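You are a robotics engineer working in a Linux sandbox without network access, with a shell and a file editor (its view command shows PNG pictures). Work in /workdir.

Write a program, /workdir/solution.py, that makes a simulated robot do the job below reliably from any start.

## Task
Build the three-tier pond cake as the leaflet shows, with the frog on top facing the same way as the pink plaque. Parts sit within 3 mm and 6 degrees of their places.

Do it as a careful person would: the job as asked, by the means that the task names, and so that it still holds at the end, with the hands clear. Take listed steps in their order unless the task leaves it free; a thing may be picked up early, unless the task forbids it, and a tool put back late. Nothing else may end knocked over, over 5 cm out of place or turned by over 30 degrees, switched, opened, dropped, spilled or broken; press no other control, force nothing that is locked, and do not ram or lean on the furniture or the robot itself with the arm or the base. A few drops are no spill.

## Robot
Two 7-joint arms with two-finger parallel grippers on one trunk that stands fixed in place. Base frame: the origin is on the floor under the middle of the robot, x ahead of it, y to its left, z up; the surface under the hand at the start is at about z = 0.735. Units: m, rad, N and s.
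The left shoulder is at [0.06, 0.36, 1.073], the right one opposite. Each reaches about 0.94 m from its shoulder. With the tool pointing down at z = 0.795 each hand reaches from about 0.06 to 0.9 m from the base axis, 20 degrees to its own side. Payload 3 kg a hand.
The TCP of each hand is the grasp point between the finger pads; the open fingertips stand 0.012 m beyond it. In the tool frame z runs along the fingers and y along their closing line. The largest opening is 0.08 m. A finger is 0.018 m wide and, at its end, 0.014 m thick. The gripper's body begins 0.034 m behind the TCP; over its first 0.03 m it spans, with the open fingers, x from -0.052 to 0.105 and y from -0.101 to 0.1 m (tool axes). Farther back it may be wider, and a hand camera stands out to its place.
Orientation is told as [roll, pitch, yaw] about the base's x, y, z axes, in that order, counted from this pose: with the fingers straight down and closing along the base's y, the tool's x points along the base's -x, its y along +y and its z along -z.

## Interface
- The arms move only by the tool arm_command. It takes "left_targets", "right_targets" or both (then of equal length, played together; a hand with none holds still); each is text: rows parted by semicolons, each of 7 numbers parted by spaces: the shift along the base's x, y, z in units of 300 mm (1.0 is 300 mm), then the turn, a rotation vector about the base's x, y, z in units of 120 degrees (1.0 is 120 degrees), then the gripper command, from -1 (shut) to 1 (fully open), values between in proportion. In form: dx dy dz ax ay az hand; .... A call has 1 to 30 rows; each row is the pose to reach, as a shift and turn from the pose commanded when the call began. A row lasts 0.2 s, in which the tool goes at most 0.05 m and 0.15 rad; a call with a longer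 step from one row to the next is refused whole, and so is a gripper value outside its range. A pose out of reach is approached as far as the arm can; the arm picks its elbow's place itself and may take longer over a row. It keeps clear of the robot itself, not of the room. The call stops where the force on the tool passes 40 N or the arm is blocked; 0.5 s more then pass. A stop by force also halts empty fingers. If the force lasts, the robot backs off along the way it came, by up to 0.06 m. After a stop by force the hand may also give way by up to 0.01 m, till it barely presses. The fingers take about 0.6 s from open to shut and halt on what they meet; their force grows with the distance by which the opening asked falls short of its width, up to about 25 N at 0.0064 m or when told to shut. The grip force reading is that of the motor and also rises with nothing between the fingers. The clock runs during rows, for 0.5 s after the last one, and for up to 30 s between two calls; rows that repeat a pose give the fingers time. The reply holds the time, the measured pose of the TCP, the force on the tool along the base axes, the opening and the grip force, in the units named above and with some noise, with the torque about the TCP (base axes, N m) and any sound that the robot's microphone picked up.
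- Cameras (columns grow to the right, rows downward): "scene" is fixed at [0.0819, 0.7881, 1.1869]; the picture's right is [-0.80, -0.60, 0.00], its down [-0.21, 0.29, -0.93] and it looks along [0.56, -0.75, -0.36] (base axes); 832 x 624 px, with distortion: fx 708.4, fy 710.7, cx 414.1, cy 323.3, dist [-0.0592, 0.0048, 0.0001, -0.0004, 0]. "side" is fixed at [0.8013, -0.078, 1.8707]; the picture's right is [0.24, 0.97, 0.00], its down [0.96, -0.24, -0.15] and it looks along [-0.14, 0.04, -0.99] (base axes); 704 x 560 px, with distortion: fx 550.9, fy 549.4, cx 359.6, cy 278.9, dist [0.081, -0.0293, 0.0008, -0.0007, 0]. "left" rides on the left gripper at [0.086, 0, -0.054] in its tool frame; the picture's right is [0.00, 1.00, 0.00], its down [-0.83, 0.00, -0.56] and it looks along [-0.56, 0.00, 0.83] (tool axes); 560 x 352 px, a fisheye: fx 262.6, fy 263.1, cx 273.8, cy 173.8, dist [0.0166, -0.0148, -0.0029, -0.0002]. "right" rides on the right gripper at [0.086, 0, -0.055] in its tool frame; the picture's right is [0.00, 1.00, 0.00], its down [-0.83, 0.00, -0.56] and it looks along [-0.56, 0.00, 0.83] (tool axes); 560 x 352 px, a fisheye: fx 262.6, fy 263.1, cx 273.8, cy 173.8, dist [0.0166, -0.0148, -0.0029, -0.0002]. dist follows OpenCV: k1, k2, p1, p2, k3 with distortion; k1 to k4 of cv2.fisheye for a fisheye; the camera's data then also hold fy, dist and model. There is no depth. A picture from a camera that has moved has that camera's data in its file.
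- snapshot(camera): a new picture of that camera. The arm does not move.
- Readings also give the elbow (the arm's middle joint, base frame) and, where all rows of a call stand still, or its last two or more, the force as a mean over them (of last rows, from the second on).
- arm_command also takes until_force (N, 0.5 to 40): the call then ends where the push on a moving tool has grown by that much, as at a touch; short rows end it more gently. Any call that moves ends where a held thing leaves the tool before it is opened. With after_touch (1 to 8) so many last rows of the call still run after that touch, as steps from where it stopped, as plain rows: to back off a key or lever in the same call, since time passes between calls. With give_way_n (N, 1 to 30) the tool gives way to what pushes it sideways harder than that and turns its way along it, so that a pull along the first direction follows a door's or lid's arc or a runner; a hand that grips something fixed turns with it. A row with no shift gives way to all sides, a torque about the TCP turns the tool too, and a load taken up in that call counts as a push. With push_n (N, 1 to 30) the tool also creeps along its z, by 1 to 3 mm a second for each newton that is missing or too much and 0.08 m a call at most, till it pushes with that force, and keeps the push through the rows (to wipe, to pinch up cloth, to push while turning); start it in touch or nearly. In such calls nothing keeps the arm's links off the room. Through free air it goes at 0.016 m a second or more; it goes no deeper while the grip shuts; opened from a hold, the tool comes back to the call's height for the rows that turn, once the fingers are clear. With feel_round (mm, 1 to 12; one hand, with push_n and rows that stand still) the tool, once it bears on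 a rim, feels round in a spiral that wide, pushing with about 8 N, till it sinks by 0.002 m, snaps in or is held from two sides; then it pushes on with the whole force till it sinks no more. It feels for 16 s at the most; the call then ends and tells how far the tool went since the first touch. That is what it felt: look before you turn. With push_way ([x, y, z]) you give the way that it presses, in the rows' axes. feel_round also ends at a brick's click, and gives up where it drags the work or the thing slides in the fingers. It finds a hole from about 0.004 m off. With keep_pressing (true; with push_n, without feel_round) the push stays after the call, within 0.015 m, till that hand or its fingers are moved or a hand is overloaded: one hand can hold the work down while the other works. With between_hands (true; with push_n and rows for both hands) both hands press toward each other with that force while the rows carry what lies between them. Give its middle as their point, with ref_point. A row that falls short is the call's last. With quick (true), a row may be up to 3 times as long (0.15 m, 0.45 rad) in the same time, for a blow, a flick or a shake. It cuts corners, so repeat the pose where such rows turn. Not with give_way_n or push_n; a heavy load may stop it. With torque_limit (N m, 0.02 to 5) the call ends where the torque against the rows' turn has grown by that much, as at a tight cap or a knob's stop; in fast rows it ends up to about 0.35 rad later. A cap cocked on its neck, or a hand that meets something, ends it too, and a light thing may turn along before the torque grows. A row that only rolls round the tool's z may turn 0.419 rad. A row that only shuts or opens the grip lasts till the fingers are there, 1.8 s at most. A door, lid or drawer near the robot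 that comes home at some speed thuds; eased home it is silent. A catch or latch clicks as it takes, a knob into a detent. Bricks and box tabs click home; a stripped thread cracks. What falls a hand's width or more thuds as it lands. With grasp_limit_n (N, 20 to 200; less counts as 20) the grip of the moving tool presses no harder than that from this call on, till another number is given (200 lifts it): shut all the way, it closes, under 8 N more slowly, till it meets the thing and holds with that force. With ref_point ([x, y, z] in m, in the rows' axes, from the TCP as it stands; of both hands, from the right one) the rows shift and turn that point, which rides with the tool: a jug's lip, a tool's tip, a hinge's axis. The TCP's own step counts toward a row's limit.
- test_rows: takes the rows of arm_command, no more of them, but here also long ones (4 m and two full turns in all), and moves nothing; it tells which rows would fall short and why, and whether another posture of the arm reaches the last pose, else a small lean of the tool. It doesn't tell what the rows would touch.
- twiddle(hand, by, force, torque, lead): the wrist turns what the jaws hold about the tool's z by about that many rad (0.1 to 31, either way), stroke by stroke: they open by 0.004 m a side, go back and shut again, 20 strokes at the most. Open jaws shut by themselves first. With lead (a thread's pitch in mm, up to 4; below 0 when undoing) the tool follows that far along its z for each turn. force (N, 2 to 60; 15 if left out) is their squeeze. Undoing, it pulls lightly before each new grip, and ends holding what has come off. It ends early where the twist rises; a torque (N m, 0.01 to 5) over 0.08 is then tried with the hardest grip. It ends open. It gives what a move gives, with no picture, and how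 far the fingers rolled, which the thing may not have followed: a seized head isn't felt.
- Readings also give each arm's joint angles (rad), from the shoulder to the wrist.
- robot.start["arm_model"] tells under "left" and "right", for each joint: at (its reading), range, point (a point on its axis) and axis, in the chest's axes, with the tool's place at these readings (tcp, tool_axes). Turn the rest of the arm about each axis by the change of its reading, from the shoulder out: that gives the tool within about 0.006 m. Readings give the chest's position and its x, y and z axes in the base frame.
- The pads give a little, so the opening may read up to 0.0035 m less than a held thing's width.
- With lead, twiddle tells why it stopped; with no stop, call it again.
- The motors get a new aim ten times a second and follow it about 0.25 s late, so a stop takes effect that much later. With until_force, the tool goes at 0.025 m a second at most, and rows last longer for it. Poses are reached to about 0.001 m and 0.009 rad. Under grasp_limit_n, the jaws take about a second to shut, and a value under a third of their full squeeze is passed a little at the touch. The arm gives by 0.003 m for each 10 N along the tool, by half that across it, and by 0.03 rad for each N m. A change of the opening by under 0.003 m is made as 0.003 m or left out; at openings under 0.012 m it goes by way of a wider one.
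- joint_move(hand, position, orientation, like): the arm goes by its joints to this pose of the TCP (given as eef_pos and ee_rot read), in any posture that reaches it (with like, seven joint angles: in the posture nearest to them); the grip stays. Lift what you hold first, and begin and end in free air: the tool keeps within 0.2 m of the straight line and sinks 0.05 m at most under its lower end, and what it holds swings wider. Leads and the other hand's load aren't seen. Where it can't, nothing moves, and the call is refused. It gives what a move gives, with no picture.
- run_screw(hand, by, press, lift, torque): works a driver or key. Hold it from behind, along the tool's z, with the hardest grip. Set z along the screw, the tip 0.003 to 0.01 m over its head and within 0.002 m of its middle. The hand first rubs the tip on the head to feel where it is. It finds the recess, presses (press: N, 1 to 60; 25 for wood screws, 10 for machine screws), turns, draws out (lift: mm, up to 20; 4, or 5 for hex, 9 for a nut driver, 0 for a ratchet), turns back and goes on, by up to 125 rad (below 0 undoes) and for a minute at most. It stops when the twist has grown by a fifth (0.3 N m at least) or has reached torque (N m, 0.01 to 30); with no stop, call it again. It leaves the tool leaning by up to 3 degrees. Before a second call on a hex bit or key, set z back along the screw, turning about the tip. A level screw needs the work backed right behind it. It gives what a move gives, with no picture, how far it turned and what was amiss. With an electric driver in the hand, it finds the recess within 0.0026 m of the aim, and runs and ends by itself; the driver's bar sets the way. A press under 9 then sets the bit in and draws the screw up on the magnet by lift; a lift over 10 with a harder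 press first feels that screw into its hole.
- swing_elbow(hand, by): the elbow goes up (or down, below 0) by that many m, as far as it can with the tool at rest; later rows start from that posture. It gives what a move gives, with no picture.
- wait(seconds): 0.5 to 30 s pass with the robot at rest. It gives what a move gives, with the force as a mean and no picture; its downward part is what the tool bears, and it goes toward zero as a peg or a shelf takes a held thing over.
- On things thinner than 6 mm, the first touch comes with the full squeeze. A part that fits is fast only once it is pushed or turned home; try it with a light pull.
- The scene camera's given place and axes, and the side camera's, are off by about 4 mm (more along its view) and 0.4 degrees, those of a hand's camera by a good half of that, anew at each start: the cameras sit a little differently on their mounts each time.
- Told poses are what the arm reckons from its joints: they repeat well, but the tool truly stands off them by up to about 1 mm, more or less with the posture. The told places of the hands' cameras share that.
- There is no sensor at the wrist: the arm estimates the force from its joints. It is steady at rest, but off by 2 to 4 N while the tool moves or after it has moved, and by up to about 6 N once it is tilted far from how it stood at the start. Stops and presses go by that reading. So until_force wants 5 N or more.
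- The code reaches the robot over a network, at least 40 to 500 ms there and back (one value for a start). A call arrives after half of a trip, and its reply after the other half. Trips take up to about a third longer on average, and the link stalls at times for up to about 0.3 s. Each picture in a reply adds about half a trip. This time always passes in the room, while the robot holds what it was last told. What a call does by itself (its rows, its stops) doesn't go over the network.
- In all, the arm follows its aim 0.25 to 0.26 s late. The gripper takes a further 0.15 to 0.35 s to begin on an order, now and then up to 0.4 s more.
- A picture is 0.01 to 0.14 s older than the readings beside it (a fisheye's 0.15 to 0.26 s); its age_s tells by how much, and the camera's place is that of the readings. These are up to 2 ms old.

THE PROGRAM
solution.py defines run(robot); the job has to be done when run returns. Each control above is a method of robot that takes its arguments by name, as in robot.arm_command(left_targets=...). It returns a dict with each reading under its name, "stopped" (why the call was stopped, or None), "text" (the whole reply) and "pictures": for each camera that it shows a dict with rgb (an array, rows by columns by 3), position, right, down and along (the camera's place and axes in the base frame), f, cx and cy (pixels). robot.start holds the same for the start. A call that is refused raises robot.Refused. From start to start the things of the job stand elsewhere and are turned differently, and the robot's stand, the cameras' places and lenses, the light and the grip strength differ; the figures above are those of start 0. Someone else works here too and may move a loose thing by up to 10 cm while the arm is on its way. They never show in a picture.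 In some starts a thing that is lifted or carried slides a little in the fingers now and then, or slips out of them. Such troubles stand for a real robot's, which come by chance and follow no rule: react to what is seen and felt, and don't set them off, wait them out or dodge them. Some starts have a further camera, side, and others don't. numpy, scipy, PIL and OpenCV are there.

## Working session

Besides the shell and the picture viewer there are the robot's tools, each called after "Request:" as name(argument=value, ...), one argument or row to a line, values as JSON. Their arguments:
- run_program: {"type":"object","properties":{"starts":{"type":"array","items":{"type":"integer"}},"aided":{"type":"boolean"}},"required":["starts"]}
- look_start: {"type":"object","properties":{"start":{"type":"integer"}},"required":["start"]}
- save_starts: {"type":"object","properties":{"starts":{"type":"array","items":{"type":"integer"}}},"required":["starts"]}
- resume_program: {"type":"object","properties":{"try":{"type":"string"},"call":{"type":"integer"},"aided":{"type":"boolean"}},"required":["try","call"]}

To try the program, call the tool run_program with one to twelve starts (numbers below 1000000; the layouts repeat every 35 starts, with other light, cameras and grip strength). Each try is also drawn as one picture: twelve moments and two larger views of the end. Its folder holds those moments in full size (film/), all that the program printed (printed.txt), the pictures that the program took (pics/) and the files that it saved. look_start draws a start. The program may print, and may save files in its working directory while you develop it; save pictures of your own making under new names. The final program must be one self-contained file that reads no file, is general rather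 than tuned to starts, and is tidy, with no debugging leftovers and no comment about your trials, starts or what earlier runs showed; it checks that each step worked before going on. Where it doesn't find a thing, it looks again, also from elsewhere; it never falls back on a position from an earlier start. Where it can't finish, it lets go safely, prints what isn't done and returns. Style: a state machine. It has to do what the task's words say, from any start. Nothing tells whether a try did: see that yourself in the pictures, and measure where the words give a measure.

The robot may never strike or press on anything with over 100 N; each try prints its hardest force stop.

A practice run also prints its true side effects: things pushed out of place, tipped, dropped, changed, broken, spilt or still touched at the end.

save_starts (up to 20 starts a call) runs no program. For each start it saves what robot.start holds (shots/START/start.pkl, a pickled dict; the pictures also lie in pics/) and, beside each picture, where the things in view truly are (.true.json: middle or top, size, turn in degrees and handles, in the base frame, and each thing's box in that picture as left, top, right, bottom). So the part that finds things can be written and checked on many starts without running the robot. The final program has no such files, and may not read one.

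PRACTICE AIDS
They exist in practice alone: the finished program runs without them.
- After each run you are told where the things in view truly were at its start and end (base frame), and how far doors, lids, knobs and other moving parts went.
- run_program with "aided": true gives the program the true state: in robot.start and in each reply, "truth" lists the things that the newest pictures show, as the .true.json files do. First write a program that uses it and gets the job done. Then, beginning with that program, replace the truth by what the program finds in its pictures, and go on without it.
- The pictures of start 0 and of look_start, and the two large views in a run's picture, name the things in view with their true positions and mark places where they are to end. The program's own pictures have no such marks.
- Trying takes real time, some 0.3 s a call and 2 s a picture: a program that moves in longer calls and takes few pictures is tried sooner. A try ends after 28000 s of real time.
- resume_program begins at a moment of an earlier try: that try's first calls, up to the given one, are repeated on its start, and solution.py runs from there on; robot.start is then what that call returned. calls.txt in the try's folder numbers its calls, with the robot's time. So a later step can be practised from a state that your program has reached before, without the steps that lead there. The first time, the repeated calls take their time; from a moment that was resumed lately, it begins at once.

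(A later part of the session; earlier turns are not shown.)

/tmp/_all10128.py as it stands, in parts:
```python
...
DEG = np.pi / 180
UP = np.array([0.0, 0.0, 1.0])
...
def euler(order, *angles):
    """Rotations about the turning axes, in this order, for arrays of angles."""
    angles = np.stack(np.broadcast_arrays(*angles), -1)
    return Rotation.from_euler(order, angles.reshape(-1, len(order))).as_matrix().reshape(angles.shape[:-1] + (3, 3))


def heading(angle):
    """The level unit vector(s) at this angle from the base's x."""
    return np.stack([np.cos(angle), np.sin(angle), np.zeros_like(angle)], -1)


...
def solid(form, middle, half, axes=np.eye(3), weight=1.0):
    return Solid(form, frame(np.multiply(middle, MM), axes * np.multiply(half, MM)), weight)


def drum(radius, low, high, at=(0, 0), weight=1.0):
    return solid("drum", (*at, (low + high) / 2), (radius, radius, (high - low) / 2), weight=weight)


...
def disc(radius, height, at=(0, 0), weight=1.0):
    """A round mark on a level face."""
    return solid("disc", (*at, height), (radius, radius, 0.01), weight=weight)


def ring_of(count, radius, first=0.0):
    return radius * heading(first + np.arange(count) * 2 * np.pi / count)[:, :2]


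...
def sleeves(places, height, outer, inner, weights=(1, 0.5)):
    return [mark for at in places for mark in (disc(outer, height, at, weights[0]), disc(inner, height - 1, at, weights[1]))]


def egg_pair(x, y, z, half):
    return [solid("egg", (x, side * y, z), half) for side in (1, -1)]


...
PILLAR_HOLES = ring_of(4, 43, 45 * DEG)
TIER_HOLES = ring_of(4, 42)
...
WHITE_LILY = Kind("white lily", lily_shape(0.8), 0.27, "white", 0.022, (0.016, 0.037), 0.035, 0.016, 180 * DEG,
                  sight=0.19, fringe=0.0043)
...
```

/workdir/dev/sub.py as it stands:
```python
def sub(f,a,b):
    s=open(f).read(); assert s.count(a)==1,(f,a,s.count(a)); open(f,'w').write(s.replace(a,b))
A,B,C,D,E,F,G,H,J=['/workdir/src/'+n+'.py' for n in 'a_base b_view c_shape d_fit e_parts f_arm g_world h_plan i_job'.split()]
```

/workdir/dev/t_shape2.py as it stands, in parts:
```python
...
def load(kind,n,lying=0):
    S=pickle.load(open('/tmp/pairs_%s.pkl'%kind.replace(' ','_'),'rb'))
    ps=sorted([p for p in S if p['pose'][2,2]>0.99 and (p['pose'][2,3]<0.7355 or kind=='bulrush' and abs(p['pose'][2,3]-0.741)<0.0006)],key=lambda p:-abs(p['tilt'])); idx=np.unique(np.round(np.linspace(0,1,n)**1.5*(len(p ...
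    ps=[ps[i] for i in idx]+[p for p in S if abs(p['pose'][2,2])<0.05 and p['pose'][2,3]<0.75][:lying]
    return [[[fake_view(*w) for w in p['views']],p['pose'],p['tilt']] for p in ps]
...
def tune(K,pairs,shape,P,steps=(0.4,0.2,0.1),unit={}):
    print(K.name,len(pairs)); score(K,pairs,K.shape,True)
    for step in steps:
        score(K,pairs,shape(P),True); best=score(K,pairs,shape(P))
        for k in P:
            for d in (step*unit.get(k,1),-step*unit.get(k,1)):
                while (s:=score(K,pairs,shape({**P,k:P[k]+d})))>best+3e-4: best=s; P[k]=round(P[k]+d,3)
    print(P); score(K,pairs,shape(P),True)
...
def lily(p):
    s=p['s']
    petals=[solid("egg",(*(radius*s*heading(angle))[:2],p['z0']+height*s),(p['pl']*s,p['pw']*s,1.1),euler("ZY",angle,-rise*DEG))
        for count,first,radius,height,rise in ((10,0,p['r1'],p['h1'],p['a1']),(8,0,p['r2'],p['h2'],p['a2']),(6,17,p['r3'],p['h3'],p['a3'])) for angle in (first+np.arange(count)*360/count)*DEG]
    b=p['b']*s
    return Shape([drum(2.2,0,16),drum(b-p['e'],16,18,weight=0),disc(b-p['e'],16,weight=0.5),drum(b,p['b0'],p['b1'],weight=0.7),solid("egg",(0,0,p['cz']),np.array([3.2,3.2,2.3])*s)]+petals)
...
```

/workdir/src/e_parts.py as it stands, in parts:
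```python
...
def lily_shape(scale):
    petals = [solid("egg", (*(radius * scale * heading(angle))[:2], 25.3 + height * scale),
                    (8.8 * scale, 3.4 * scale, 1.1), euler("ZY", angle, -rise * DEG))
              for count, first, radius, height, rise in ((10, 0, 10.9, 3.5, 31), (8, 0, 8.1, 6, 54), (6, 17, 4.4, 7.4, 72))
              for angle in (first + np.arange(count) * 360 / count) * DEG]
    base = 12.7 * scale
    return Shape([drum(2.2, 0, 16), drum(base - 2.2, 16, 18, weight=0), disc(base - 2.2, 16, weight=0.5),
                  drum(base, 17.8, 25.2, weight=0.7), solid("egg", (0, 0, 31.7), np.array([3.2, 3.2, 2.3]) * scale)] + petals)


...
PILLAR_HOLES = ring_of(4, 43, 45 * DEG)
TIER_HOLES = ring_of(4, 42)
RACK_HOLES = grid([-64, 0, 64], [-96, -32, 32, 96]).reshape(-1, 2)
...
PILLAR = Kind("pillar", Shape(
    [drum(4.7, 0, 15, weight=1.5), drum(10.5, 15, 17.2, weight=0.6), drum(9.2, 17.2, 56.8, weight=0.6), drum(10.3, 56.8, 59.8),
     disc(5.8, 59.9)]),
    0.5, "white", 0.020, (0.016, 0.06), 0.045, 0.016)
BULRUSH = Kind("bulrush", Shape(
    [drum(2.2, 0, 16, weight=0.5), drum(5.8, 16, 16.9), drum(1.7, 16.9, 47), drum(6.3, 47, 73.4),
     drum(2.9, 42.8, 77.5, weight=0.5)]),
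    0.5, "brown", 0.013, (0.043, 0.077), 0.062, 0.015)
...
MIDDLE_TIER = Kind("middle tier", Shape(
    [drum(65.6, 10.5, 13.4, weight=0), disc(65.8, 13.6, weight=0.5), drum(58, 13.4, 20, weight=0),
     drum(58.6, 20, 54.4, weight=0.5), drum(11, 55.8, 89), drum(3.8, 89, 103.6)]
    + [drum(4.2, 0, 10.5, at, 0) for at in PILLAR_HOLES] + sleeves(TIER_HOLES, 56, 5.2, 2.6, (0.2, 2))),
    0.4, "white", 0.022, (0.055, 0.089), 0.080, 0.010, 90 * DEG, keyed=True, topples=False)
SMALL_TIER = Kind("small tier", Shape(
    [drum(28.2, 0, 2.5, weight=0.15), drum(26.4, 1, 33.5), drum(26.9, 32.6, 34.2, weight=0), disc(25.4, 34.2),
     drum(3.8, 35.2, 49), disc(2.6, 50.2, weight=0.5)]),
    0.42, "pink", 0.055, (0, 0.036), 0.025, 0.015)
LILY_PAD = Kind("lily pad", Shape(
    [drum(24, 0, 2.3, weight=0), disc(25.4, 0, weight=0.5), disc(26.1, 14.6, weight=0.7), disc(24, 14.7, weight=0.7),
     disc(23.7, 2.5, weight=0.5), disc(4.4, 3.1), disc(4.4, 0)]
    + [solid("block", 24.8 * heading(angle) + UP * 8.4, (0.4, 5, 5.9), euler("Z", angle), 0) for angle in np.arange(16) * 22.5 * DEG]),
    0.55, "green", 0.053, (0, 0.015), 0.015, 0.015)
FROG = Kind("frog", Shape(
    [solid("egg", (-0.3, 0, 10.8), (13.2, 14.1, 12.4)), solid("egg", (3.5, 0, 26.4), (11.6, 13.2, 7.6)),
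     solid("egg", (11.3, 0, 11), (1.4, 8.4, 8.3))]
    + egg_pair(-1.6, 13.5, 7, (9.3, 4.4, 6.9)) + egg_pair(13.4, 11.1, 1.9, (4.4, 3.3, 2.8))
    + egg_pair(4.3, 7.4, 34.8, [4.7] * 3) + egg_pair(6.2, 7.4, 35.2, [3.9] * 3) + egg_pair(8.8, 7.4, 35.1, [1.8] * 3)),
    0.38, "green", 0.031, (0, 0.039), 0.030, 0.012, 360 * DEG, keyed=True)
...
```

```bash
cd /workdir && export OPENBLAS_NUM_THREADS=1 && PYTHONPATH=dev python - <<'E'
from sub import *
sub(E,'''25.3 + height * scale),
                    (8.8 * scale, 3.4 * scale, 1.1), euler("ZY", angle, -rise * DEG))
              for count, first, radius, height, rise in ((10, 0, 10.9, 3.5, 31), (8, 0, 8.1, 6, 54), (6, 17, 4.4, 7.4, 72))''','''25.7 + height * scale),
                    (8.9 * scale, 3.6 * scale, 1.1), euler("ZY", angle, -rise * DEG))
              for count, first, radius, height, rise in ((10, 0, 11, 3.5, 31), (8, 0, 8, 5.8, 54), (6, 17, 4.4, 7.4, 72))''')
sub(E,'base = 12.7 * scale','base = 12.8 * scale')
sub(E,'drum(base, 17.8, 25.2, weight=0.7), solid("egg", (0, 0, 31.7)','drum(base, 18.4, 25.6, weight=0.7), solid("egg", (0, 0, 32)')
sub(E,'ring_of(4, 42)','ring_of(4, 42.7)')
sub(E,'''    [drum(4.7, 0, 15, weight=1.5), drum(10.5, 15, 17.2, weight=0.6), drum(9.2, 17.2, 56.8, weight=0.6), drum(10.3, 56.8, 59.8),
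     disc(5.8, 59.9)]),''','''    [drum(5, 0, 15.9, weight=1.5), drum(10.7, 15.9, 18.9, weight=0.6), drum(9.3, 18.9, 58, weight=0.6),
     drum(10.5, 58, 61), disc(5.8, 61.1)]),''')
sub(E,'''    [drum(2.2, 0, 16, weight=0.5), drum(5.8, 16, 16.9), drum(1.7, 16.9, 47), drum(6.3, 47, 73.4),
     drum(2.9, 42.8, 77.5, weight=0.5)]),''','''    [drum(2.2, 0, 16.8, weight=0.5), drum(6, 16.8, 17.4), drum(2, 17.4, 47.6), drum(6.3, 47.6, 74.5),
     drum(2.8, 43.6, 78.3, weight=0.5)]),''')
sub(E,'''    [drum(65.6, 10.5, 13.4, weight=0), disc(65.8, 13.6, weight=0.5), drum(58, 13.4, 20, weight=0),
     drum(58.6, 20, 54.4, weight=0.5), drum(11, 55.8, 89), drum(3.8, 89, 103.6)]
    + [drum(4.2, 0, 10.5, at, 0) for at in PILLAR_HOLES] + sleeves(TIER_HOLES, 56, 5.2, 2.6, (0.2, 2))),''','''    [drum(66.6, 10.5, 13.6, weight=0), disc(66.8, 13.8, weight=0.5), drum(58.8, 13.4, 20, weight=0),
     drum(59.4, 20, 55, weight=0.5), drum(11.2, 56.7, 90.5), drum(3.8, 90.5, 105.4)]
    + [drum(4.2, 0, 10.5, at, 0) for at in PILLAR_HOLES] + sleeves(TIER_HOLES, 56.8, 5.5, 2.6, (0.2, 2))),''')
sub(E,'''    [drum(28.2, 0, 2.5, weight=0.15), drum(26.4, 1, 33.5), drum(26.9, 32.6, 34.2, weight=0), disc(25.4, 34.2),
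     drum(3.8, 35.2, 49), disc(2.6, 50.2, weight=0.5)]),''','''    [drum(28.6, 0, 2.5, weight=0.15), drum(27, 1, 34.2), drum(27.5, 33.3, 34.9, weight=0), disc(25.9, 34.9),
     drum(3.9, 35.9, 49.2), disc(2.6, 51.2, weight=0.5)]),''')
sub(E,'''    [drum(24, 0, 2.3, weight=0), disc(25.4, 0, weight=0.5), disc(26.1, 14.6, weight=0.7), disc(24, 14.7, weight=0.7),
     disc(23.7, 2.5, weight=0.5), disc(4.4, 3.1), disc(4.4, 0)]
    + [solid("block", 24.8 * heading(angle) + UP * 8.4, (0.4, 5, 5.9), euler("Z", angle), 0) for angle in np.arange(16) * 22.5 * DEG]),''','''    [drum(24.2, 0, 2.3, weight=0), disc(23.7, 0, weight=0.5), disc(26.4, 15.3, weight=0.7), disc(24.2, 15.4, weight=0.7),
     disc(24.1, 3.3, weight=0.5), disc(4.4, 3.5), disc(4.4, 0)]
    + [solid("block", 25 * heading(angle) + UP * 9.1, (0.4, 5, 5.9), euler("Z", angle), 0)
       for angle in np.arange(16) * 22.5 * DEG]),''')
sub(E,'''    [solid("egg", (-0.3, 0, 10.8), (13.2, 14.1, 12.4)), solid("egg", (3.5, 0, 26.4), (11.6, 13.2, 7.6)),
     solid("egg", (11.3, 0, 11), (1.4, 8.4, 8.3))]
    + egg_pair(-1.6, 13.5, 7, (9.3, 4.4, 6.9)) + egg_pair(13.4, 11.1, 1.9, (4.4, 3.3, 2.8))
    + egg_pair(4.3, 7.4, 34.8, [4.7] * 3) + egg_pair(6.2, 7.4, 35.2, [3.9] * 3) + egg_pair(8.8, 7.4, 35.1, [1.8] * 3)),''','''    [solid("egg", (-0.3, 0, 10.9), (13.4, 14.3, 12.5)), solid("egg", (3.6, 0, 26.7), (11.8, 13.4, 7.7)),
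     solid("egg", (11.5, 0, 11.1), (1.4, 8.5, 8.4))]
    + egg_pair(-1.6, 13.7, 7.1, (9.4, 4.5, 7)) + egg_pair(13.6, 11.3, 1.9, (4.5, 3.3, 2.8))
    + egg_pair(4.4, 7.5, 35.1, [4.8] * 3) + egg_pair(6.3, 7.5, 35.6, [4] * 3) + egg_pair(8.9, 7.5, 35.5, [1.8] * 3)),''')
E
cat >> dev/t_shape2.py <<'E'
L2=dict(s=0.8,z0=25.7,pl=8.9,pw=3.6,r1=11,h1=3.5,a1=31,r2=8.0,h2=5.8,a2=54,r3=4.4,h3=7.4,a3=72,b=12.8,e=2.2,b0=18.4,b1=25.6,cz=32)
if 'w' in a: tune(WHITE_LILY,load('white lily',20,4),lambda p:lily({**L2,**p}),dict(s=0.8,z0=25.7,b=12.8,b0=18.4,b1=25.6,cz=32),(0.4,0.2),dict(s=0.025))
E
ls /tmp/pairs_*; cd dev; timeout 550 python t_shape2.py w; ls; cat common.py
```

```text
/tmp/pairs_bulrush.pkl
/tmp/pairs_frog.pkl
/tmp/pairs_lily_pad.pkl
/tmp/pairs_middle_tier.pkl
/tmp/pairs_pillar.pkl
/tmp/pairs_pink_lily.pkl
/tmp/pairs_small_tier.pkl
/tmp/pairs_survey.pkl
/tmp/pairs_verify.pkl
/tmp/pairs_white_lily.pkl
/tmp/pairs_yellow_lily.pkl
white lily 24
   score 0.601 q [0.43 0.69] [0.26 0.53] bias 0.00 sd 0.28
   score 0.608 q [0.42 0.69] [0.26 0.53] bias 0.00 sd 0.28
   score 0.614 q [0.43 0.7 ] [0.29 0.53] bias 0.00 sd 0.28
{'s': 0.81, 'z0': 25.7, 'b': 12.8, 'b0': 18.4, 'b1': 25.6, 'cz': 32.2}
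   score 0.615 q [0.43 0.7 ] [0.29 0.54] bias -0.00 sd 0.28
bench.py
bench2.py
build.sh
cam.py
collect1.py
common.py
drops.py
exp_elbow.py
exp_model.py
explore_base.py
fitmodel.py
holes0.py
joints.py
lay.py
layouts.py
m2.py
m3.py
m_all.py
m_all2.py
m_all3.py
m_cake.py
m_frog.py
m_leaf.py
m_lily.py
m_lily2.py
m_parts.py
m_room.py
m_rush.py
m_rush_model.py
mont.py
prof.py
recorder.py
room0.py
show_parts.py
stat.py
sub.py
survey_close.py
survey_only.py
t1.py
t_bal.py
t_bias.py
t_c.py
t_cake2.py
t_cal.py
t_cal2.py
t_cal3.py
t_dbg.py
t_dbg2.py
t_e.py
t_end.py
t_end2.py
t_end3.py
t_fih.py
t_force.py
t_gr.py
t_hand.py
t_id.py
t_id2.py
t_id3.py
t_id4.py
t_id5.py
t_id6.py
t_j.py
t_lens.py
t_lens2.py
t_pairs.py
t_peck.py
t_pil.py
t_plan.py
t_r.py
t_rad.py
t_ref.py
t_refit.py
t_reg.py
t_reg2.py
t_room.py
t_s.py
t_s2.py
t_scale.py
t_scan.py
t_shape.py
t_shape2.py
t_tier.py
t_tmp.py
t_tmp2.py
t_v.py
t_w.py
t_why.py
tr.sh
trace.py
import sys, glob, json, pickle, time
sys.path.insert(0,'/workdir/dev')
from PIL import Image
def _src(names):
    return ''.join(open(f).read() for f in sorted(glob.glob(os.environ.get('SRC','/workdir/src')+'/*.py')) if f.split('/')[-1][0] in names)
import os
_f='/tmp/_all%d.py'%os.getpid(); open(_f,'w').write(_src('abcdefghijk'))
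exec(compile(open(_f).read(),_f,'exec'))
from cam import start as load_start, truth as load_truth
def tool_of(r,h): return frame(r[h+'_eef_pos'],Rotation.from_euler('xyz',r[h+'_ee_rot']).as_matrix()@np.diag([-1.,1,-1]))
from types import SimpleNamespace as NS
def fake_view(p,hand,tool,opening,camera):
    v=View(p,NS(hand=hand,tool=tool,opening=opening,camera=camera)); v.told=v.pose; return v
def told_camera(st,h): return np.linalg.inv(tool_of(st,h))@told_pose(st['pictures'][h])
def start_views(s):
    st=load_start(s)
    return {c:fake_view(st['pictures'][c],c,tool_of(st,c),0.08,told_camera(st,c)) for c in HANDS}
def sheet(ims,out,cols,scale=1):
    h=max(i.shape[0] for i in ims);w=max(i.shape[1] for i in ims); rows=-(-len(ims)//cols)
    W=np.zeros((rows*h,cols*w,3),np.uint8)
    for k,i in enumerate(ims):
        if i.ndim==2: i=np.dstack([i]*3)
        W[k//cols*h:k//cols*h+i.shape[0],k%cols*w:k%cols*w+i.shape[1]]=i
    if scale!=1: W=cv2.resize(W,None,fx=scale,fy=scale,interpolation=cv2.INTER_AREA if scale<1 else cv2.INTER_CUBIC)
    Image.fromarray(W).save('/workdir/pics/'+out)
def load_run(run):
    """list of (tag, view, truth, hand) for the snapshots of a recorded run, and the log"""
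    d=f'/workdir/runs/{run}'; L=pickle.load(open(d+'/log.pkl','rb'))
    files=[f for f in sorted(glob.glob(d+'/pics/*.png'),key=lambda f:int(f.split('/')[-1].split('_')[0]) if f.split('/')[-1][0].isdigit() else -1) if f.split('/')[-1][0].isdigit() and not f.split('/')[-1].startswith('000')]
    out=[]; last=L[0][2]; k=0
    for i,(n,kw,r,tag) in enumerate(L):
        if 'left_eef_pos' in r: last=r
        if n=='snapshot':
            c=kw['camera']; f=files[k]; k+=1; assert f.endswith(c+'.png'),(f,c)
            p=dict(r['pictures'][c]); p['rgb']=np.array(Image.open(f).convert('RGB'))
            if c not in HANDS: continue
            v=fake_view(p,c,tool_of(last,c),last[c+'_opening'],told_camera(L[0][2],c))
            v.picture=p; v.call=i; v.file=f; v.hand=c; v.tag=tag; v.truth=r.get('truth',[])
            out.append(v)
    return out,L
def crop(v,point,half=60,scale=4,im=None):
    u=v.project(np.array(point,float)); im=v.rgb if im is None else im
    M=np.array([[scale,0,scale*(half-u[0])],[0,scale,scale*(half-u[1])]],float)
    return cv2.warpAffine(im,M,(2*half*scale,2*half*scale),flags=cv2.INTER_CUBIC),M
def draw(v,items,point,half=56,scale=4,gamma=0.8,text=None):
    im,M=crop(v,point,half,scale); im=(255*(im/255)**gamma).astype(np.uint8)
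    for it in items:
        t=Trace(v,it[0],it[1]); col=it[2] if len(it)>2 else (255,0,0)
        for u,n,l in zip(t.pixels,t.normals,t.lengths):
            if l<=0: continue
            d=np.array([n[1],-n[0]])*min(l,2)*0.35
            a,b=[tuple(int(x) for x in np.round((M[:,:2]@q+M[:,2])*16)) for q in (u-d,u+d)]
            cv2.line(im,a,b,col,1,cv2.LINE_AA,4)
    if text: cv2.putText(im,str(text),(3,14),0,0.45,(255,255,0),1,cv2.LINE_AA)
    return im
KINDS={k.name:k for k in PARTS+(CAKE,RACKS,LEAFLET)}
def run_views(run):
    V,L=load_run(run); M=None
    if 'mount' in L[V[-1].call][2].get('state',{}):
        c=L[V[-1].call][2]['state']['things'][0][1]; M=calibrate([v for v in V if v.tag[0]=='calibrate'],CAKE.shape,c)[1]
    for v in V:
        st=v.state=L[v.call][2].get('state')
        if st:
            v.pose=v.told@M[v.hand] if M else v.tool@st['camera']
            if st['things']:
                T=[Thing(KINDS[n],p.copy()) for n,p in st['things']]; v.things=T
                v.part=T[st['part']] if st['part'] not in (None,False) else None
                if v.part and st['grip'] is not None: v.part.pose=v.tool@st['grip']
    return {v.call:v for v in V},L
def world_of(v):
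    W=World(*v.things[:3]); W.parts=v.things[3:]; W.open_seats(); return W
def calls(L,a,b):
    for i in range(a,b):
        n,kw,r,tag=L[i]
        if n=='snapshot': print(i,'snap',kw['camera'],tag); continue
        if 'refused' in r: print(i,n,kw,r); continue
        h=kw.get('hand') or ('left' if 'left_targets' in kw else 'right')
        rows=kw.get(h+'_targets','').split(';')
        print(i,n[:5],tag and tag[0],h[0],len(rows),{k:v for k,v in kw.items() if k in('until_force',)},f"t{r['t']:.1f}",np.round(np.array(r[h+'_eef_pos'])*1000,1),np.round(r[h+'_ee_rot'],3),'F',np.round(r[h+'_ft_force'],1),f"o{r[h+'_opening']*1000:.1f}",r.get('stopped') or '')
```

```bash
cd /workdir && cat src/f_arm.py src/g_world.py
```

```text
# ---------------------------------------------------------------- arms

# An arm is always used with its elbow up. Its six angles are then: the bearing of its plane, the rise of
# the upper arm, the dip of the forearm, and the wrist's roll, bend and twist.
SHOULDERS = {"left": np.array([0.06, 0.36, 1.073]), "right": np.array([0.06, -0.36, 1.073])}
SIDE = {"left": 1, "right": -1}
UPPER_ARM, FOREARM, WRIST_OFFSET, HAND_LENGTH = 0.3266, 0.3928, 0.088, 0.207
UPPER_KINK, FORE_KINK = 14.6 * DEG, 12.1 * DEG
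TWIST_RANGE, INWARD_LIMIT = (-3.48, 1.91), 1.17
HAND_TO_TOOL = np.array([[0.0, 0, 1], [0, 1, 0], [-1, 0, 0]])
WIDE = 0.08
Links = namedtuple("Links", "elbow wrist fore_axes flange tool")


def reach_to(hand, wrist):
    """The first three angles that put the wrist there, and its distance from the shoulder."""
    line = wrist - SHOULDERS[hand]
    stretch = np.linalg.norm(line, axis=-1)
    slope = np.arcsin(line[..., 2] / stretch)
    rise, dip = (np.arccos(np.clip((a * a + stretch ** 2 - b * b) / (2 * a * stretch), -1, 1))
                 for a, b in ((UPPER_ARM, FOREARM), (FOREARM, UPPER_ARM)))
    return np.arctan2(line[..., 1], line[..., 0]), rise + slope, dip - slope, stretch


def angles_for(hand, tools):
    """The arm's angles at these tool frames, and whether it gets there with room to spare."""
    along, across, front = (axis[..., None, :] for axis in np.moveaxis(tools[..., :3, :3] @ HAND_TO_TOOL.T, -1, 0))
    flange = tools[..., None, :3, 3] - HAND_LENGTH * along

    def solve(twist):
        out = front * np.cos(twist)[..., None] - across * np.sin(twist)[..., None]
        hinge = np.cross(out, along)
        bearing, rise, dip, stretch = reach_to(hand, flange - WRIST_OFFSET * out)
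        forearm = heading(bearing) * np.cos(dip + FORE_KINK)[..., None] - UP * np.sin(dip + FORE_KINK)[..., None]
        level = heading(bearing + np.pi / 2)
        roll = np.arctan2(dot(np.cross(level, hinge), forearm), dot(level, hinge))
        bend = np.arctan2(dot(forearm, out), dot(forearm, along))
        return np.stack(np.broadcast_arrays(bearing, rise, dip, roll, bend, twist), -1), dot(forearm, hinge), stretch

    twists = SIDE[hand] * np.linspace(TWIST_RANGE[0] - 0.1, TWIST_RANGE[1] + 0.1, 29)
    angles, skew, _ = solve(twists)
    roots = (skew[..., 1:] * skew[..., :-1] <= 0) & (angles[..., 1:, 4] > -0.6)
    best = np.where(roots, abs(angles[..., 1:, 3]), 9).argmin(-1)[..., None]
    before, after = (abs(np.take_along_axis(skew, best + k, -1)) for k in (0, 1))
    angles, _, stretch = solve(twists[best] + (twists[1] - twists[0]) * before / (before + after + 1e-12))
    angles, stretch = angles[..., 0, :], stretch[..., 0]
    inward, roll, bend, twist = -SIDE[hand] * angles[..., 0], abs(angles[..., 3]), angles[..., 4], SIDE[hand] * angles[..., 5]
    return angles, (roots.any(-1) & (stretch > 0.23) & (stretch < 0.714) & (inward < INWARD_LIMIT) & (bend > -0.4) & (bend < 2.8)
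                    & (roll < np.where(bend > 0.3, 2.3, 0.5)) & (twist > TWIST_RANGE[0]) & (twist < TWIST_RANGE[1]))


def links_at(hand, angles):
    bearing, rise, dip, roll, bend, twist = np.moveaxis(angles, -1, 0)
    elbow = SHOULDERS[hand] + UPPER_ARM * euler("ZY", bearing, -rise)[..., 0]
    wrist = elbow + FOREARM * euler("ZY", bearing, dip)[..., 0]
    fore_axes = euler("ZYX", bearing, dip + FORE_KINK, roll)
    flange = wrist + WRIST_OFFSET * (fore_axes @ euler("Y", bend))[..., 2]
    axes = fore_axes @ euler("YX", bend, -twist) @ HAND_TO_TOOL
    return Links(elbow, wrist, fore_axes, flange, frame(flange + HAND_LENGTH * axes[..., 2], axes))


def joints_of(hand, angles):
    """The robot's seven joint angles for the arm's six."""
    bearing, rise, dip, roll, bend, twist = angles
    side = SIDE[hand]
    return [float(q) for q in (-side * bearing, np.pi / 2 - rise - UPPER_KINK, 0, rise + dip + UPPER_KINK + FORE_KINK,
                               -side * roll, bend, side * twist)]


def told_pose(picture):
    u, _, v = np.linalg.svd(np.array([picture["right"], picture["down"], picture["along"]], float).T)
    return frame(picture["position"], u @ v)


def way_between(first, last):
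    """The shift and the rotation vector from one frame to another."""
    return last[:3, 3] - first[:3, 3], Rotation.from_matrix(last[:3, :3] @ first[:3, :3].T).as_rotvec()


class Arm:
    """An arm with its gripper and its camera. Its rows count from its aim, the pose last commanded."""

    def __init__(self, robot, hand):
        self.robot, self.hand = robot, hand
        self._read(robot.start)
        self.aim, self.asked = self.tool, WIDE
        self.camera = np.linalg.inv(self.tool) @ told_pose(robot.start["pictures"][hand])

    def _read(self, reply):
        roll, pitch, yaw = reply[f"{self.hand}_ee_rot"]
        self.tool = frame(reply[f"{self.hand}_eef_pos"], tool_axes(yaw, -pitch, roll))
        self.opening = reply[f"{self.hand}_opening"]
        self.stopped = reply.get("stopped")
        self.still = True

    def at(self, tool, shift, angle):
        way = way_between(self.tool, tool)
        return np.linalg.norm(way[0]) < shift and np.linalg.norm(way[1]) < angle

    def _rows(self, tool, step=0.04, rest=1, **options):
        """Moves straight to the tool frame; False where the robot stopped on the way."""
        shift, vector = way_between(self.aim, tool)
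        count = min(int(max(np.linalg.norm(shift) / step, np.linalg.norm(vector) / 0.12)) + 1, 30 - rest)
        way, jaws = np.r_[shift / 0.3, vector / (120 * DEG)], np.clip(self.asked / 0.04 - 1, -1, 1)
        rows = (np.r_[way * min(k / count, 1), jaws] for k in range(1, count + rest + 1))
        text = ";".join(" ".join(f"{number:.5f}" for number in row) for row in rows)
        self._read(self.robot.arm_command(**{f"{self.hand}_targets": text}, **options))
        share = np.clip((self.tool - self.aim)[:3, 3] @ shift / (shift @ shift + 1e-12), 0, 1) if self.stopped else 1
        aim = frame(self.aim[:3, 3] + share * shift, turn(share * vector) @ self.aim[:3, :3])
        self.aim = aim if self.at(aim, 3 * MM, 0.03) else self.tool
        return not self.stopped

    def _check(self, tool):
        if self.stopped or not self.at(tool, 0.008, 0.06):
            raise Trouble(f"the {self.hand} arm did not get there: {self.stopped or 'it fell short'}")

    def go(self, tool):
        """Moves straight through free air."""
        if not self.at(tool, 0.001, 0.01):
            self._rows(tool)
            self._check(tool)

    def lift(self, height):
        """Rises straight by this much, or as far as it reaches."""
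        if not self._rows(shifted(self.tool, UP * height), 0.015):
            raise Trouble(f"the {self.hand} arm can't rise: {self.stopped}")

    def swing(self, first, last):
        """Moves its joints evenly from the first angles to the last, in pieces that the robot accepts."""
        tools = links_at(self.hand, np.linspace(first, last, 15)).tool
        path = tools[:, :3, 3]
        if self.at(tools[-1], 0.002, 0.02):
            return
        if min(path[0, 2], path[-1, 2]) - path[:, 2].min() < 0.03 and abs(path - np.linspace(path[0], path[-1], 15)).max() < 0.12:
            try:
                return self.jump(last)
            except self.robot.Refused:
                if abs(last - first).max() < 0.4:
                    raise
        self.swing(first, (first + last) / 2)
        self.swing((first + last) / 2, last)

    def jump(self, angles):
        """Moves through free air by its joints."""
        tool = links_at(self.hand, angles).tool
        orientation = Rotation.from_matrix(tool[:3, :3] @ tool_axes(0, 0)).as_euler("xyz")
        self._read(self.robot.joint_move(hand=self.hand, position=tool[:3, 3].tolist(), orientation=orientation.tolist(),
                                         like=joints_of(self.hand, angles)))
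        self.aim, self.still = tool if self.at(tool, 3 * MM, 0.03) else self.tool, False
        self._check(tool)

    def settle(self, tool):
        """Moves straight to the tool frame as exactly as it can."""
        if not self.at(tool, 0.5 * MM, 0.008) and self._rows(tool, 0.02) and not self.at(tool, 1.2 * MM, 0.015):
            self.aim = self.tool
            self._rows(tool)
        self._check(tool)

    def feel_to(self, tool, force, step):
        """Moves gently toward the tool frame; False where it met something first."""
        return self._rows(tool, step, rest=0, until_force=force)

    def set_jaws(self, opening):
        self.asked = opening
        self._rows(self.aim, rest=2, grasp_limit_n=20)

    def rest(self):
        self._read(self.robot.wait(seconds=0.5))

    def look(self):
        if not self.still:
            self.rest()
        return View(self.robot.snapshot(camera=self.hand)["pictures"][self.hand], self)


# ---------------------------------------------------------------- what stands where

CELL = 2 * MM
MAP_CORNER, MAP_SIZE = np.array([0.1, -0.8]), (560, 800)

# The table's top and the furniture round it, as seen from the racks, which are screwed to the table.
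TABLE_X, TABLE_Y = (-0.235, 0.335), (-0.28, 0.77)
WALL_HEIGHT, SHELF_HEIGHT, TROLLEY_HEIGHT = 3.0, 0.29, 0.1
SEATED_SHIFT, SEATED_TURN = 2.8 * MM, 4 * DEG


class Terrain:
    """How high things stand over each spot."""

    def __init__(self, heights, things=()):
        self.spread = {0: heights.copy()}
        for thing in things:
            points = apply(thing.pose, thing.kind.shape.skin)
            np.maximum.at(self.spread[0], self._cells(points), points[:, 2].astype(np.float32))

    @staticmethod
    def _cells(points):
        return tuple(np.clip(((points[..., k] - MAP_CORNER[k]) / CELL).astype(int), 0, MAP_SIZE[k] - 1) for k in (0, 1))

    def with_things(self, things):
        return Terrain(self.spread[0], things)

    def top(self, points, radius=CELL):
        """The greatest height within the radius of each point."""
        steps = int(np.ceil(radius / CELL))
        if steps not in self.spread:
            squares = int(np.ceil(steps * 0.41))
            wider = cv2.dilate(self.spread[0], None, iterations=squares)
            self.spread[steps] = cv2.dilate(wider, cv2.getStructuringElement(cv2.MORPH_CROSS, (3, 3)),
                                            iterations=steps - squares)
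        return self.spread[steps][self._cells(points)]

    def under(self, points, radius, height):
        """For each set of points, whether all within the radius lies at least this far under them."""
        return (points[..., 2] - self.top(points, radius) > height).all(-1)

    @cached_property
    def low(self):
        """The terrain without the wall."""
        return Terrain(np.where(self.spread[0] < WALL_HEIGHT, self.spread[0], np.float32(TABLE_Z)))


def map_points(stride=1):
    x, y = ((np.arange(0, size, stride) + 0.5) * CELL + corner for size, corner in zip(MAP_SIZE, MAP_CORNER))
    return grid(x, y, [TABLE_Z])[:, :, 0]


def peaks(heat, points, apart, least):
    """The points at the heat's peaks, the highest first."""
    heat = heat.copy()
    while heat.max() > least:
        point = points.reshape(-1, 3)[heat.argmax()]
        heat[np.linalg.norm(points[..., :2] - point[:2], axis=-1) < apart] = 0
        yield point


def resting_freedoms(thing, spread=3 * MM):
    """How a thing at rest may differ from its pose."""
    if thing.propped:
        return slides([spread] * 3) + pivots([4 * DEG] * 3, thing.middle)
    turns = [pivot(axis, thing.middle, 8 * DEG) for axis in (UP, thing.pose[:3, 2])[:1 + thing.lying]]
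    return slides([spread, spread, 0.02 * MM]) + turns


def spins(kind, step):
    """Turns of a part about its axis, to either side, that cover all its looks."""
    count = max(round(kind.repeat / step), 1)
    return (np.arange(count) - count // 2) * kind.repeat / count


def resting_poses(kind, point, leans=None):
    """For each lean of a part (if none are given: on a level surface), its poses with its middle over this point."""
    middle = np.mean(kind.body)
    rims = [(0, 0)] + [(kind.width / 2, end) for end in kind.body] + [(kind.footprint, kind.pin)] * (not kind.topples)
    for lean in leans or ((0, 90, 180) if kind.topples else (0,)):
        height = max(radius * np.sin(lean * DEG) + (middle - z) * np.cos(lean * DEG) for radius, z in rims)
        yaws = np.arange(0, 360, 15) if lean % 180 else [0]
        turns = spins(kind, (15 if len(yaws) == 1 else 45 if kind.keyed else 90) * DEG)
        axes = [euler("ZYZ", yaw * DEG, lean * DEG, spin) for yaw in yaws for spin in turns]
        yield [frame(point + UP * height - a[:, 2] * middle, a) for a in axes]


def propped_poses(views, kind, point):
    """The likeliest poses near this point for a part that leans on something."""
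    leans = [lean for lean in range(15, 180 if kind.topples else 120, 15) if lean != 90]
    poses, reach = [pose for way in resting_poses(kind, point, leans) for pose in way], 0.012 + 0.8 * kind.footprint
    for _, pose in search(views, kind.shape, poses, square(reach, reach / 14), 3.0)[:10]:
        for step, blur in ((5, 2.0), (2, 1.2)):
            middle, ticks = Thing(kind, pose).middle, np.arange(-3, 4) * step * reach / 150
            tipped = [frame(middle, turn(tip)) @ frame(-middle) @ pose for tip in square(2 * step * DEG, step * DEG, pose[:3, :2].T)]
            pose = search(views, kind.shape, tipped, grid(ticks, ticks, ticks).reshape(-1, 3), blur)[0][1]
        yield pose


def at_rest(part):
    """The part as it comes to rest on the table when it is let go just over it."""
    poses = [pose for way in resting_poses(part.kind, np.r_[part.middle[:2], TABLE_Z]) for pose in way]
    return Thing(part.kind, max(poses, key=lambda pose: (pose[:3, :3] * part.pose[:3, :3]).sum(0) @ (1, 1, 50)))


def alike(part, other, shift, angle):
    """Whether two poses of a part agree as far as gripping and seating it goes."""
    columns = [0, 2] if part.kind.keyed else [2]
    return (np.linalg.norm(part.middle - other.middle) < shift
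            and (part.pose[:3, columns] * other.pose[:3, columns]).sum(0).min() > np.cos(angle))


def best_spin(views, kind, pose, shifts):
    """The pose turned about its own axis, and shifted, to where it fits best."""
    for turns in [spins(kind, 5 * DEG), np.arange(-4, 5) * DEG] if kind.keyed else [spins(kind, 9 * DEG)]:
        pose = search(views, kind.shape, [pose @ standing(0, 0, 0, spin) for spin in turns], shifts, 1.0, not kind.keyed)[0][1]
    return pose


def best_bearing(views, part, shifts):
    """A lying part's pose, swung and shifted to where it explains most edges. Only its pin tells a pillar's ends apart."""
    ends = [part.pose, part.pose @ frame(UP * sum(part.kind.body), euler("X", np.pi))][:1 + (part.kind is PILLAR)]
    poses = [standing(*part.middle, swing * DEG) @ frame(-part.middle) @ end for end in ends for swing in (0, -3, 3, -6, 6)]
    totals = np.array([sum(Trace(view, part.kind.shape, pose).agreement(1.0, shifts) for view in views) for pose in poses])
< truncated lines 302-369 >
...nd.shape, refine([view], kind.shape, pose, freedoms, cover), cover)
        best = match if not best or match.shown > 0.3 and match.quality > 1.15 * best.quality + 0.05 else best
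    return best


class World:
    """What the pictures have shown so far."""

    def __init__(self, cake, racks, leaflet):
        self.cake, self.racks, self.leaflet = cake, racks, leaflet
        self.parts = []
        self.seats = [Seat(step, kind, carrier, standing(x * MM, y * MM, foot * MM))
                      for step, kind, carrier, places, foot in STEPS for x, y in places]
        self._furnish()

    def _furnish(self):
        x, y = self.on_table(map_points())
        self.furniture = Terrain(np.float32(TABLE_Z + np.select(
            [y < TABLE_Y[0], x > TABLE_X[1], y > TABLE_Y[1] + 0.03], [WALL_HEIGHT, SHELF_HEIGHT, TROLLEY_HEIGHT])))

    def refit_fixtures(self, views):
        for thing in (self.racks, self.leaflet):
            thing.pose = refine(views, thing.kind.shape, thing.pose, resting_freedoms(thing), [self.cake], (4, 3, 2, 1.5, 1))
        self._furnish()

    def on_table(self, points):
        return np.moveaxis(apply(np.linalg.inv(self.racks.pose), points)[..., :2], -1, 0)

    def over_table(self, points, margin):
        x, y = self.on_table(points)
        return (x > TABLE_X[0] + margin) & (x < TABLE_X[1] - margin) & (y > TABLE_Y[0] + margin) & (y < TABLE_Y[1] - margin)

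    def raster(self, rows, columns):
        """Points on the floor all over the table in front of the leaflet, in a winding order."""
        x, y = ((np.arange(count) + 0.5) / count * (last - first) + first
                for count, (first, last) in ((rows, (TABLE_X[0], TABLE_X[1] - 0.05)), (columns, TABLE_Y)))
        points = apply(self.racks.pose, grid(y, x, [0])[:, :, 0][..., [1, 0, 2]])
        points[1::2] = points[1::2, ::-1]
        points[..., 2] = self.floor().top(points)
        return points.reshape(-1, 3)[self.terrain().top(points).ravel() < points[..., 2].ravel() + 0.07]

    def things(self, but=()):
        return [thing for thing in [self.cake, self.racks, self.leaflet] + self.parts if thing not in but]

    def terrain(self, but=()):
        return self.furniture.with_things(self.things(but))

    def terrain_unseen(self, but=()):
        """The terrain if the missing parts may stand anywhere."""
        tallest = max((kind.shape.hull[:, 2].max() + 6 * MM for kind in PARTS if self.missing(kind)), default=0)
        floor = self.floor() if self.parts else self.furniture
        return Terrain(np.maximum(self.terrain(but).spread[0], floor.spread[0] + np.float32(tallest)))

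    def tiers(self):
        """The things with a level top on which a part may have come to lie, from the bottom up."""
        waiting = [part for part in self.loose(MIDDLE_TIER) if part.upright]
        return [self.cake] + waiting + [part for part in self.seated() if part.kind in TOPS]

    def floor(self):
        """The surfaces on which a loose part may rest."""
        return self.furniture.with_things([self.racks] + self.tiers())

    def seated(self):
        return [seat.part for seat in self.seats if seat.part]

    def loose(self, kind):
        return [part for part in self.parts if part.kind is kind and part not in self.seated()]

    def missing(self, kind):
        return sum(seat.kind is kind for seat in self.seats) - sum(part.kind is kind for part in self.parts)

    def seat_pose(self, seat):
        return (self.racks if seat.carrier is RACKS else self.cake).pose @ seat.place

    def rim(self, seat):
        """The height at which a part's foot meets its seat."""
        return self.seat_pose(seat)[2, 3] + seat.kind.pin

    def in_seat(self, seat, pose):
        """The right pose in a seat that is nearest to the given one."""
        right = self.seat_pose(seat)
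        spin = yaw_of(np.linalg.inv(right) @ pose)
        return right @ standing(0, 0, 0, round(spin / seat.kind.repeat) * seat.kind.repeat if seat.kind.keyed else spin)

    def carrier(self, seat):
        return next((thing for thing in [self.cake, self.racks] + self.seated() if thing.kind is seat.carrier), None)

    def open_seats(self):
        """The seats of the first step that isn't done, once all parts that sit right have been counted in."""
        for seat in self.seats:
            for part in self.loose(seat.kind) if self.carrier(seat) else ():
                right = Thing(seat.kind, self.in_seat(seat, part.pose))
                if not seat.part and alike(part, right, SEATED_SHIFT, SEATED_TURN):
                    seat.part, part.pose = part, right.pose
        empty = [seat for seat in self.seats if not seat.part]
        return [seat for seat in empty if seat.step == empty[0].step]

    def forget(self, part):
        self.parts.remove(part)
        for seat in self.seats:
            if seat.part is part:
                seat.part = None

    def shows(self, view, thing):
        """Whether the view would show enough of the thing to tell if it is there."""
        return judge([view], thing.kind.shape, thing.pose, self.things(but=[thing])).shown > 0.3

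    def lacks(self, view, thing):
        """Whether the view should clearly show the thing at its known place, and doesn't."""
        kind, cover = thing.kind, self.things(but=[thing])
        if np.linalg.norm(view.eye - thing.middle) > kind.sight or judge([view], kind.shape, thing.pose, cover).shown < 0.4:
            return False
        pose = search([view], kind.shape, [thing.pose], square(3 * MM, 1 * MM), 1.2, rough=False)[0][1]
        return judge([view], kind.shape, pose, cover, blur=1.2).quality < 0.4 * kind.least

    def confirm(self, view, part, reach):
        """Where the view shows a part that should be within this reach of its known pose."""
        kind, cover = part.kind, self.things(but=[part])
        turned = [part.pose @ standing(0, 0, 0, spin) for spin in spins(kind, 15 * DEG)]
        pose = search([view], kind.shape, turned, square(reach, 1 * MM), 1.2)[0][1]
        pose = best_spin([view], kind, pose, square(1.5 * MM, 0.75 * MM))
        return judge([view], kind.shape, refine([view], kind.shape, pose, resting_freedoms(Thing(kind, pose)), cover), cover)

    def find_again(self, view, part):
        """Where the view shows a part that may have rolled or toppled since it was last seen."""
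        if part.lying:
            part.pose = best_bearing([view], part, square(4 * MM, 1 * MM))
        same = self.confirm(view, part, 6 * MM)
        other = self.identify([view], part.kind, np.r_[part.middle[:2], self.floor().top(part.middle)], but=[part])
        return other if other.quality > same.quality * 1.15 else same

    def move_carrier(self, carrier, pose):
        """Moves the racks, or the cake with all that sits on it, so that this carrier has the pose."""
        change = pose @ np.linalg.inv(carrier.pose)
        for thing in [carrier] if carrier is self.racks else [self.cake] + self.seated():
            thing.pose = at_height(change @ thing.pose, thing.pose[2, 3])

    def refit(self, view, carrier, strictness=0.5):
        """Moves a seat's carrier to where the view clearly shows it and the upper tiers under it; False if it isn't there."""
        stack = [part for part in self.seated() if part.kind in TOPS and part.pose[2, 3] <= carrier.pose[2, 3]] or [carrier]
        shape = Shape([solid._replace(map=np.linalg.inv(carrier.pose) @ thing.pose @ solid.map)
                       for thing in stack for solid in thing.kind.shape.solids])
        cover = self.things(but=stack)
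        if judge([view], shape, carrier.pose, cover).shown < 0.15:
            return True
        freedoms = slides([1 * MM, 1 * MM, 0.2 * MM]) + [pivot(UP, carrier.middle, 0.3 * DEG)]
        starts = carrier.pose, search([view], shape, [carrier.pose], square(5 * MM, 1 * MM), 1.2, rough=False)[0][1]
        near, far = (judge([view], shape, refine([view], shape, pose, freedoms, cover), cover) for pose in starts)
        match = far if far.quality > near.quality + 0.1 else near
        if match.quality > 1.15 * carrier.kind.least:
            self.move_carrier(carrier, match.pose)
        return match.quality > strictness * carrier.kind.least

    def find_cake_again(self, views):
        """Moves the cake to where the views show it, with all that sits on it; False if it isn't near its old place."""
        old, shifts = self.cake.pose, square(4 * MM, 1 * MM)
        poses = [shifted(old, shift) for shift in square(0.1, 0.05)]
        middle = search(views, CAKE.shape, poses, square(0.025, 0.003), 2.0, rough=False)[0][1][:3, 3]

        def fit(yaw):
            self.move_carrier(self.cake, standing(*middle, yaw))
            total = sum(Trace(view, thing.kind.shape, thing.pose, rough=thing is not self.cake).agreement(1.2, shifts)
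                        for view in views for thing in [self.cake] + self.seated())
            return total.max(), shifted(self.cake.pose, shifts[total.argmax()])

        self.move_carrier(self.cake, max(map(fit, yaw_of(old) + np.arange(-44, 45) * DEG), key=lambda item: item[0])[1])
        if all(self.refit(view, self.cake) for view in views):
            return True
        self.move_carrier(self.cake, old)
        return False

    def _unexplained(self, view):
        """A mask of the pixels that show no known thing, but for the bare tops of the racks and the tiers."""
        mask = view.valid.copy()
        for tier in self.tiers():
            radius, height = TOPS[tier.kind]
            view.fill(mask, apply(tier.pose, tier.kind.shape.hull), 0)
            view.fill(mask, apply(tier.pose, (circle(36)[0] * radius + UP * height) * MM), 1)
        for thing in [self.racks] + self.tiers():
            for pixel in Trace(view, thing.kind.shape, thing.pose).pixels:
                cv2.circle(mask, np.round(pixel).astype(int), 4, 0, -1)
        for thing in self.things(but=[self.racks] + self.tiers()):
            view.fill(mask, apply(thing.pose, thing.kind.shape.hull), 0)
        return mask * view.valid

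    def spots(self, views, kind):
        """The places on the floor where the views show something new of a part's colour, the likeliest first."""
        points = map_points(2)
        points[..., 2] = self.floor().top(points)
        usable = self.over_table(points, 0.005) & (points[..., 2] < TABLE_Z + 0.24)
        lifted = points[usable] + UP * (0.025 if kind.topples and kind is not BULRUSH else 0.8 * kind.grip)
        total, weights = 0, 0.1
        for view in views:
            free, pixels = self._unexplained(view), view.project(lifted)
            cue = view.colour(kind.colour) * (3 * view.busy if kind.colour == "white" else 1)
            weight = view.sample(free, pixels) * (0.25 / np.linalg.norm(lifted - view.eye, axis=-1)) ** 4
            total, weights = total + weight * view.sample(cue, pixels), weights + weight
        heat = np.zeros(usable.shape)
        heat[usable] = total / weights
        heat = ndimage.gaussian_filter(heat, max(kind.width, 0.02) / (8 * CELL)) * usable
        return list(itertools.islice(peaks(heat, points, max(0.025, 0.6 * kind.width), 0.06), 25))

    def clear_views(self, views, spot, distance, height=0.03):
        """The views that show the room up to this height over a spot from within this distance, the nearest first."""
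        room = spot + grid([-0.012, 0, 0.012], [-0.012, 0, 0.012], [0.015, height]).reshape(-1, 3)
        near = sorted(views, key=lambda view: np.linalg.norm(view.eye - spot))
        return [view for view in near if np.linalg.norm(view.eye - spot - UP * 0.02) < distance
                and in_sight(view, room, [self.cake, self.leaflet] + self.parts).mean() > 0.8]

    def taken(self, spot):
        return any(gap(part.middle, spot) < part.kind.width / 2 + 0.004 and abs(part.middle[2] - spot[2]) < 0.06
                   for part in self.parts if part not in self.tiers())

    def free_holes(self, kind):
        return [hole for hole in self.rack_seats(kind) if not self.taken(self.seat_pose(hole)[:3, 3])]

    def rack_seats(self, kind):
        """The racks' holes that take this kind of part."""
        places = PILLAR_RACK_HOLES if kind is PILLAR else RACK_HOLES if kind.body[0] >= kind.pin and kind.topples else ()
        return [Seat(0, kind, RACKS, standing(x * MM, y * MM, RACK_HEIGHT * MM - kind.pin)) for x, y in places]

    def identify(self, views, kind, spot, but=(), propped=False):
        """The best match for a part of this kind near a spot: in a hole, on a level surface or, if asked for, propped."""
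        floor, cover, shape = self.floor(), self.things(but), kind.shape
        seats = self.rack_seats(kind) + [seat for seat in self.seats if seat.kind is kind and not seat.part]
        in_holes = [pose for pose in map(self.seat_pose, seats) if gap(pose[:3, 3], spot) < 0.04]
        poses, reach = list(in_holes), 0.012 + kind.width / 4 + 0.02 * (not kind.topples)
        shifts = square(reach, max(np.linalg.norm(views[0].eye - spot) / 120, reach / 16))
        for z in {TABLE_Z, round(float(spot[2]), 3)}:
            for way in resting_poses(kind, np.r_[spot[:2], z]):
                poses += [pose for _, pose in search(views, shape, way, shifts, 1.2)[:2 + len(way) // 20]]
            poses += propped_poses(views, kind, np.r_[spot[:2], z]) if propped else ()
        best = Match(None, 0, 0)
        for index, pose in enumerate(poses):
            if kind.topples and Thing(kind, pose).lying:
                pose = best_bearing(views, Thing(kind, pose), square(4 * MM, 1 * MM))
            pose = best_spin(views, kind, pose, square(2 * MM, 1 * MM))
            part = Thing(kind, refine(views, shape, pose, resting_freedoms(Thing(kind, pose)), cover))
            match = judge(views, shape, part.pose, cover)
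            in_hole = index < len(in_holes) and gap(part.pose[:3, 3], in_holes[index][:3, 3]) < 4 * MM
            likely = 1.1 if in_hole else np.interp(part.pose[2, 2], (-1, 0, 1), (0.75, 0.92, 1)) - 0.1 * part.propped
            match = match._replace(quality=match.quality * likely)
            if (match.shown > 0.4 and match.quality > best.quality and (in_hole or rests_on(floor, part))
                    and colour_share(views[0], part, cover) > 0.4
                    and not any(overlap(part, other) for other in self.parts if other not in but)):
                best = match
        return best


def rests_on(floor, part):
    """Whether the part neither floats over the floor nor is sunk in it."""
    points = apply(part.pose, part.kind.shape.hull)
    over = points[:, 2] - floor.top(points)
    return over.min() < 5 * MM and np.mean(over < -4 * MM) < 0.15


def overlap(part, other):
    """Whether the part's middle lies in the other's body."""
    x, y, z = apply(np.linalg.inv(other.pose), part.middle[None])[0]
    low, high = other.kind.body
    return np.hypot(x, y) < other.kind.width / 2 + part.kind.width / 4 and low - 6 * MM < z < high + 3 * MM
```

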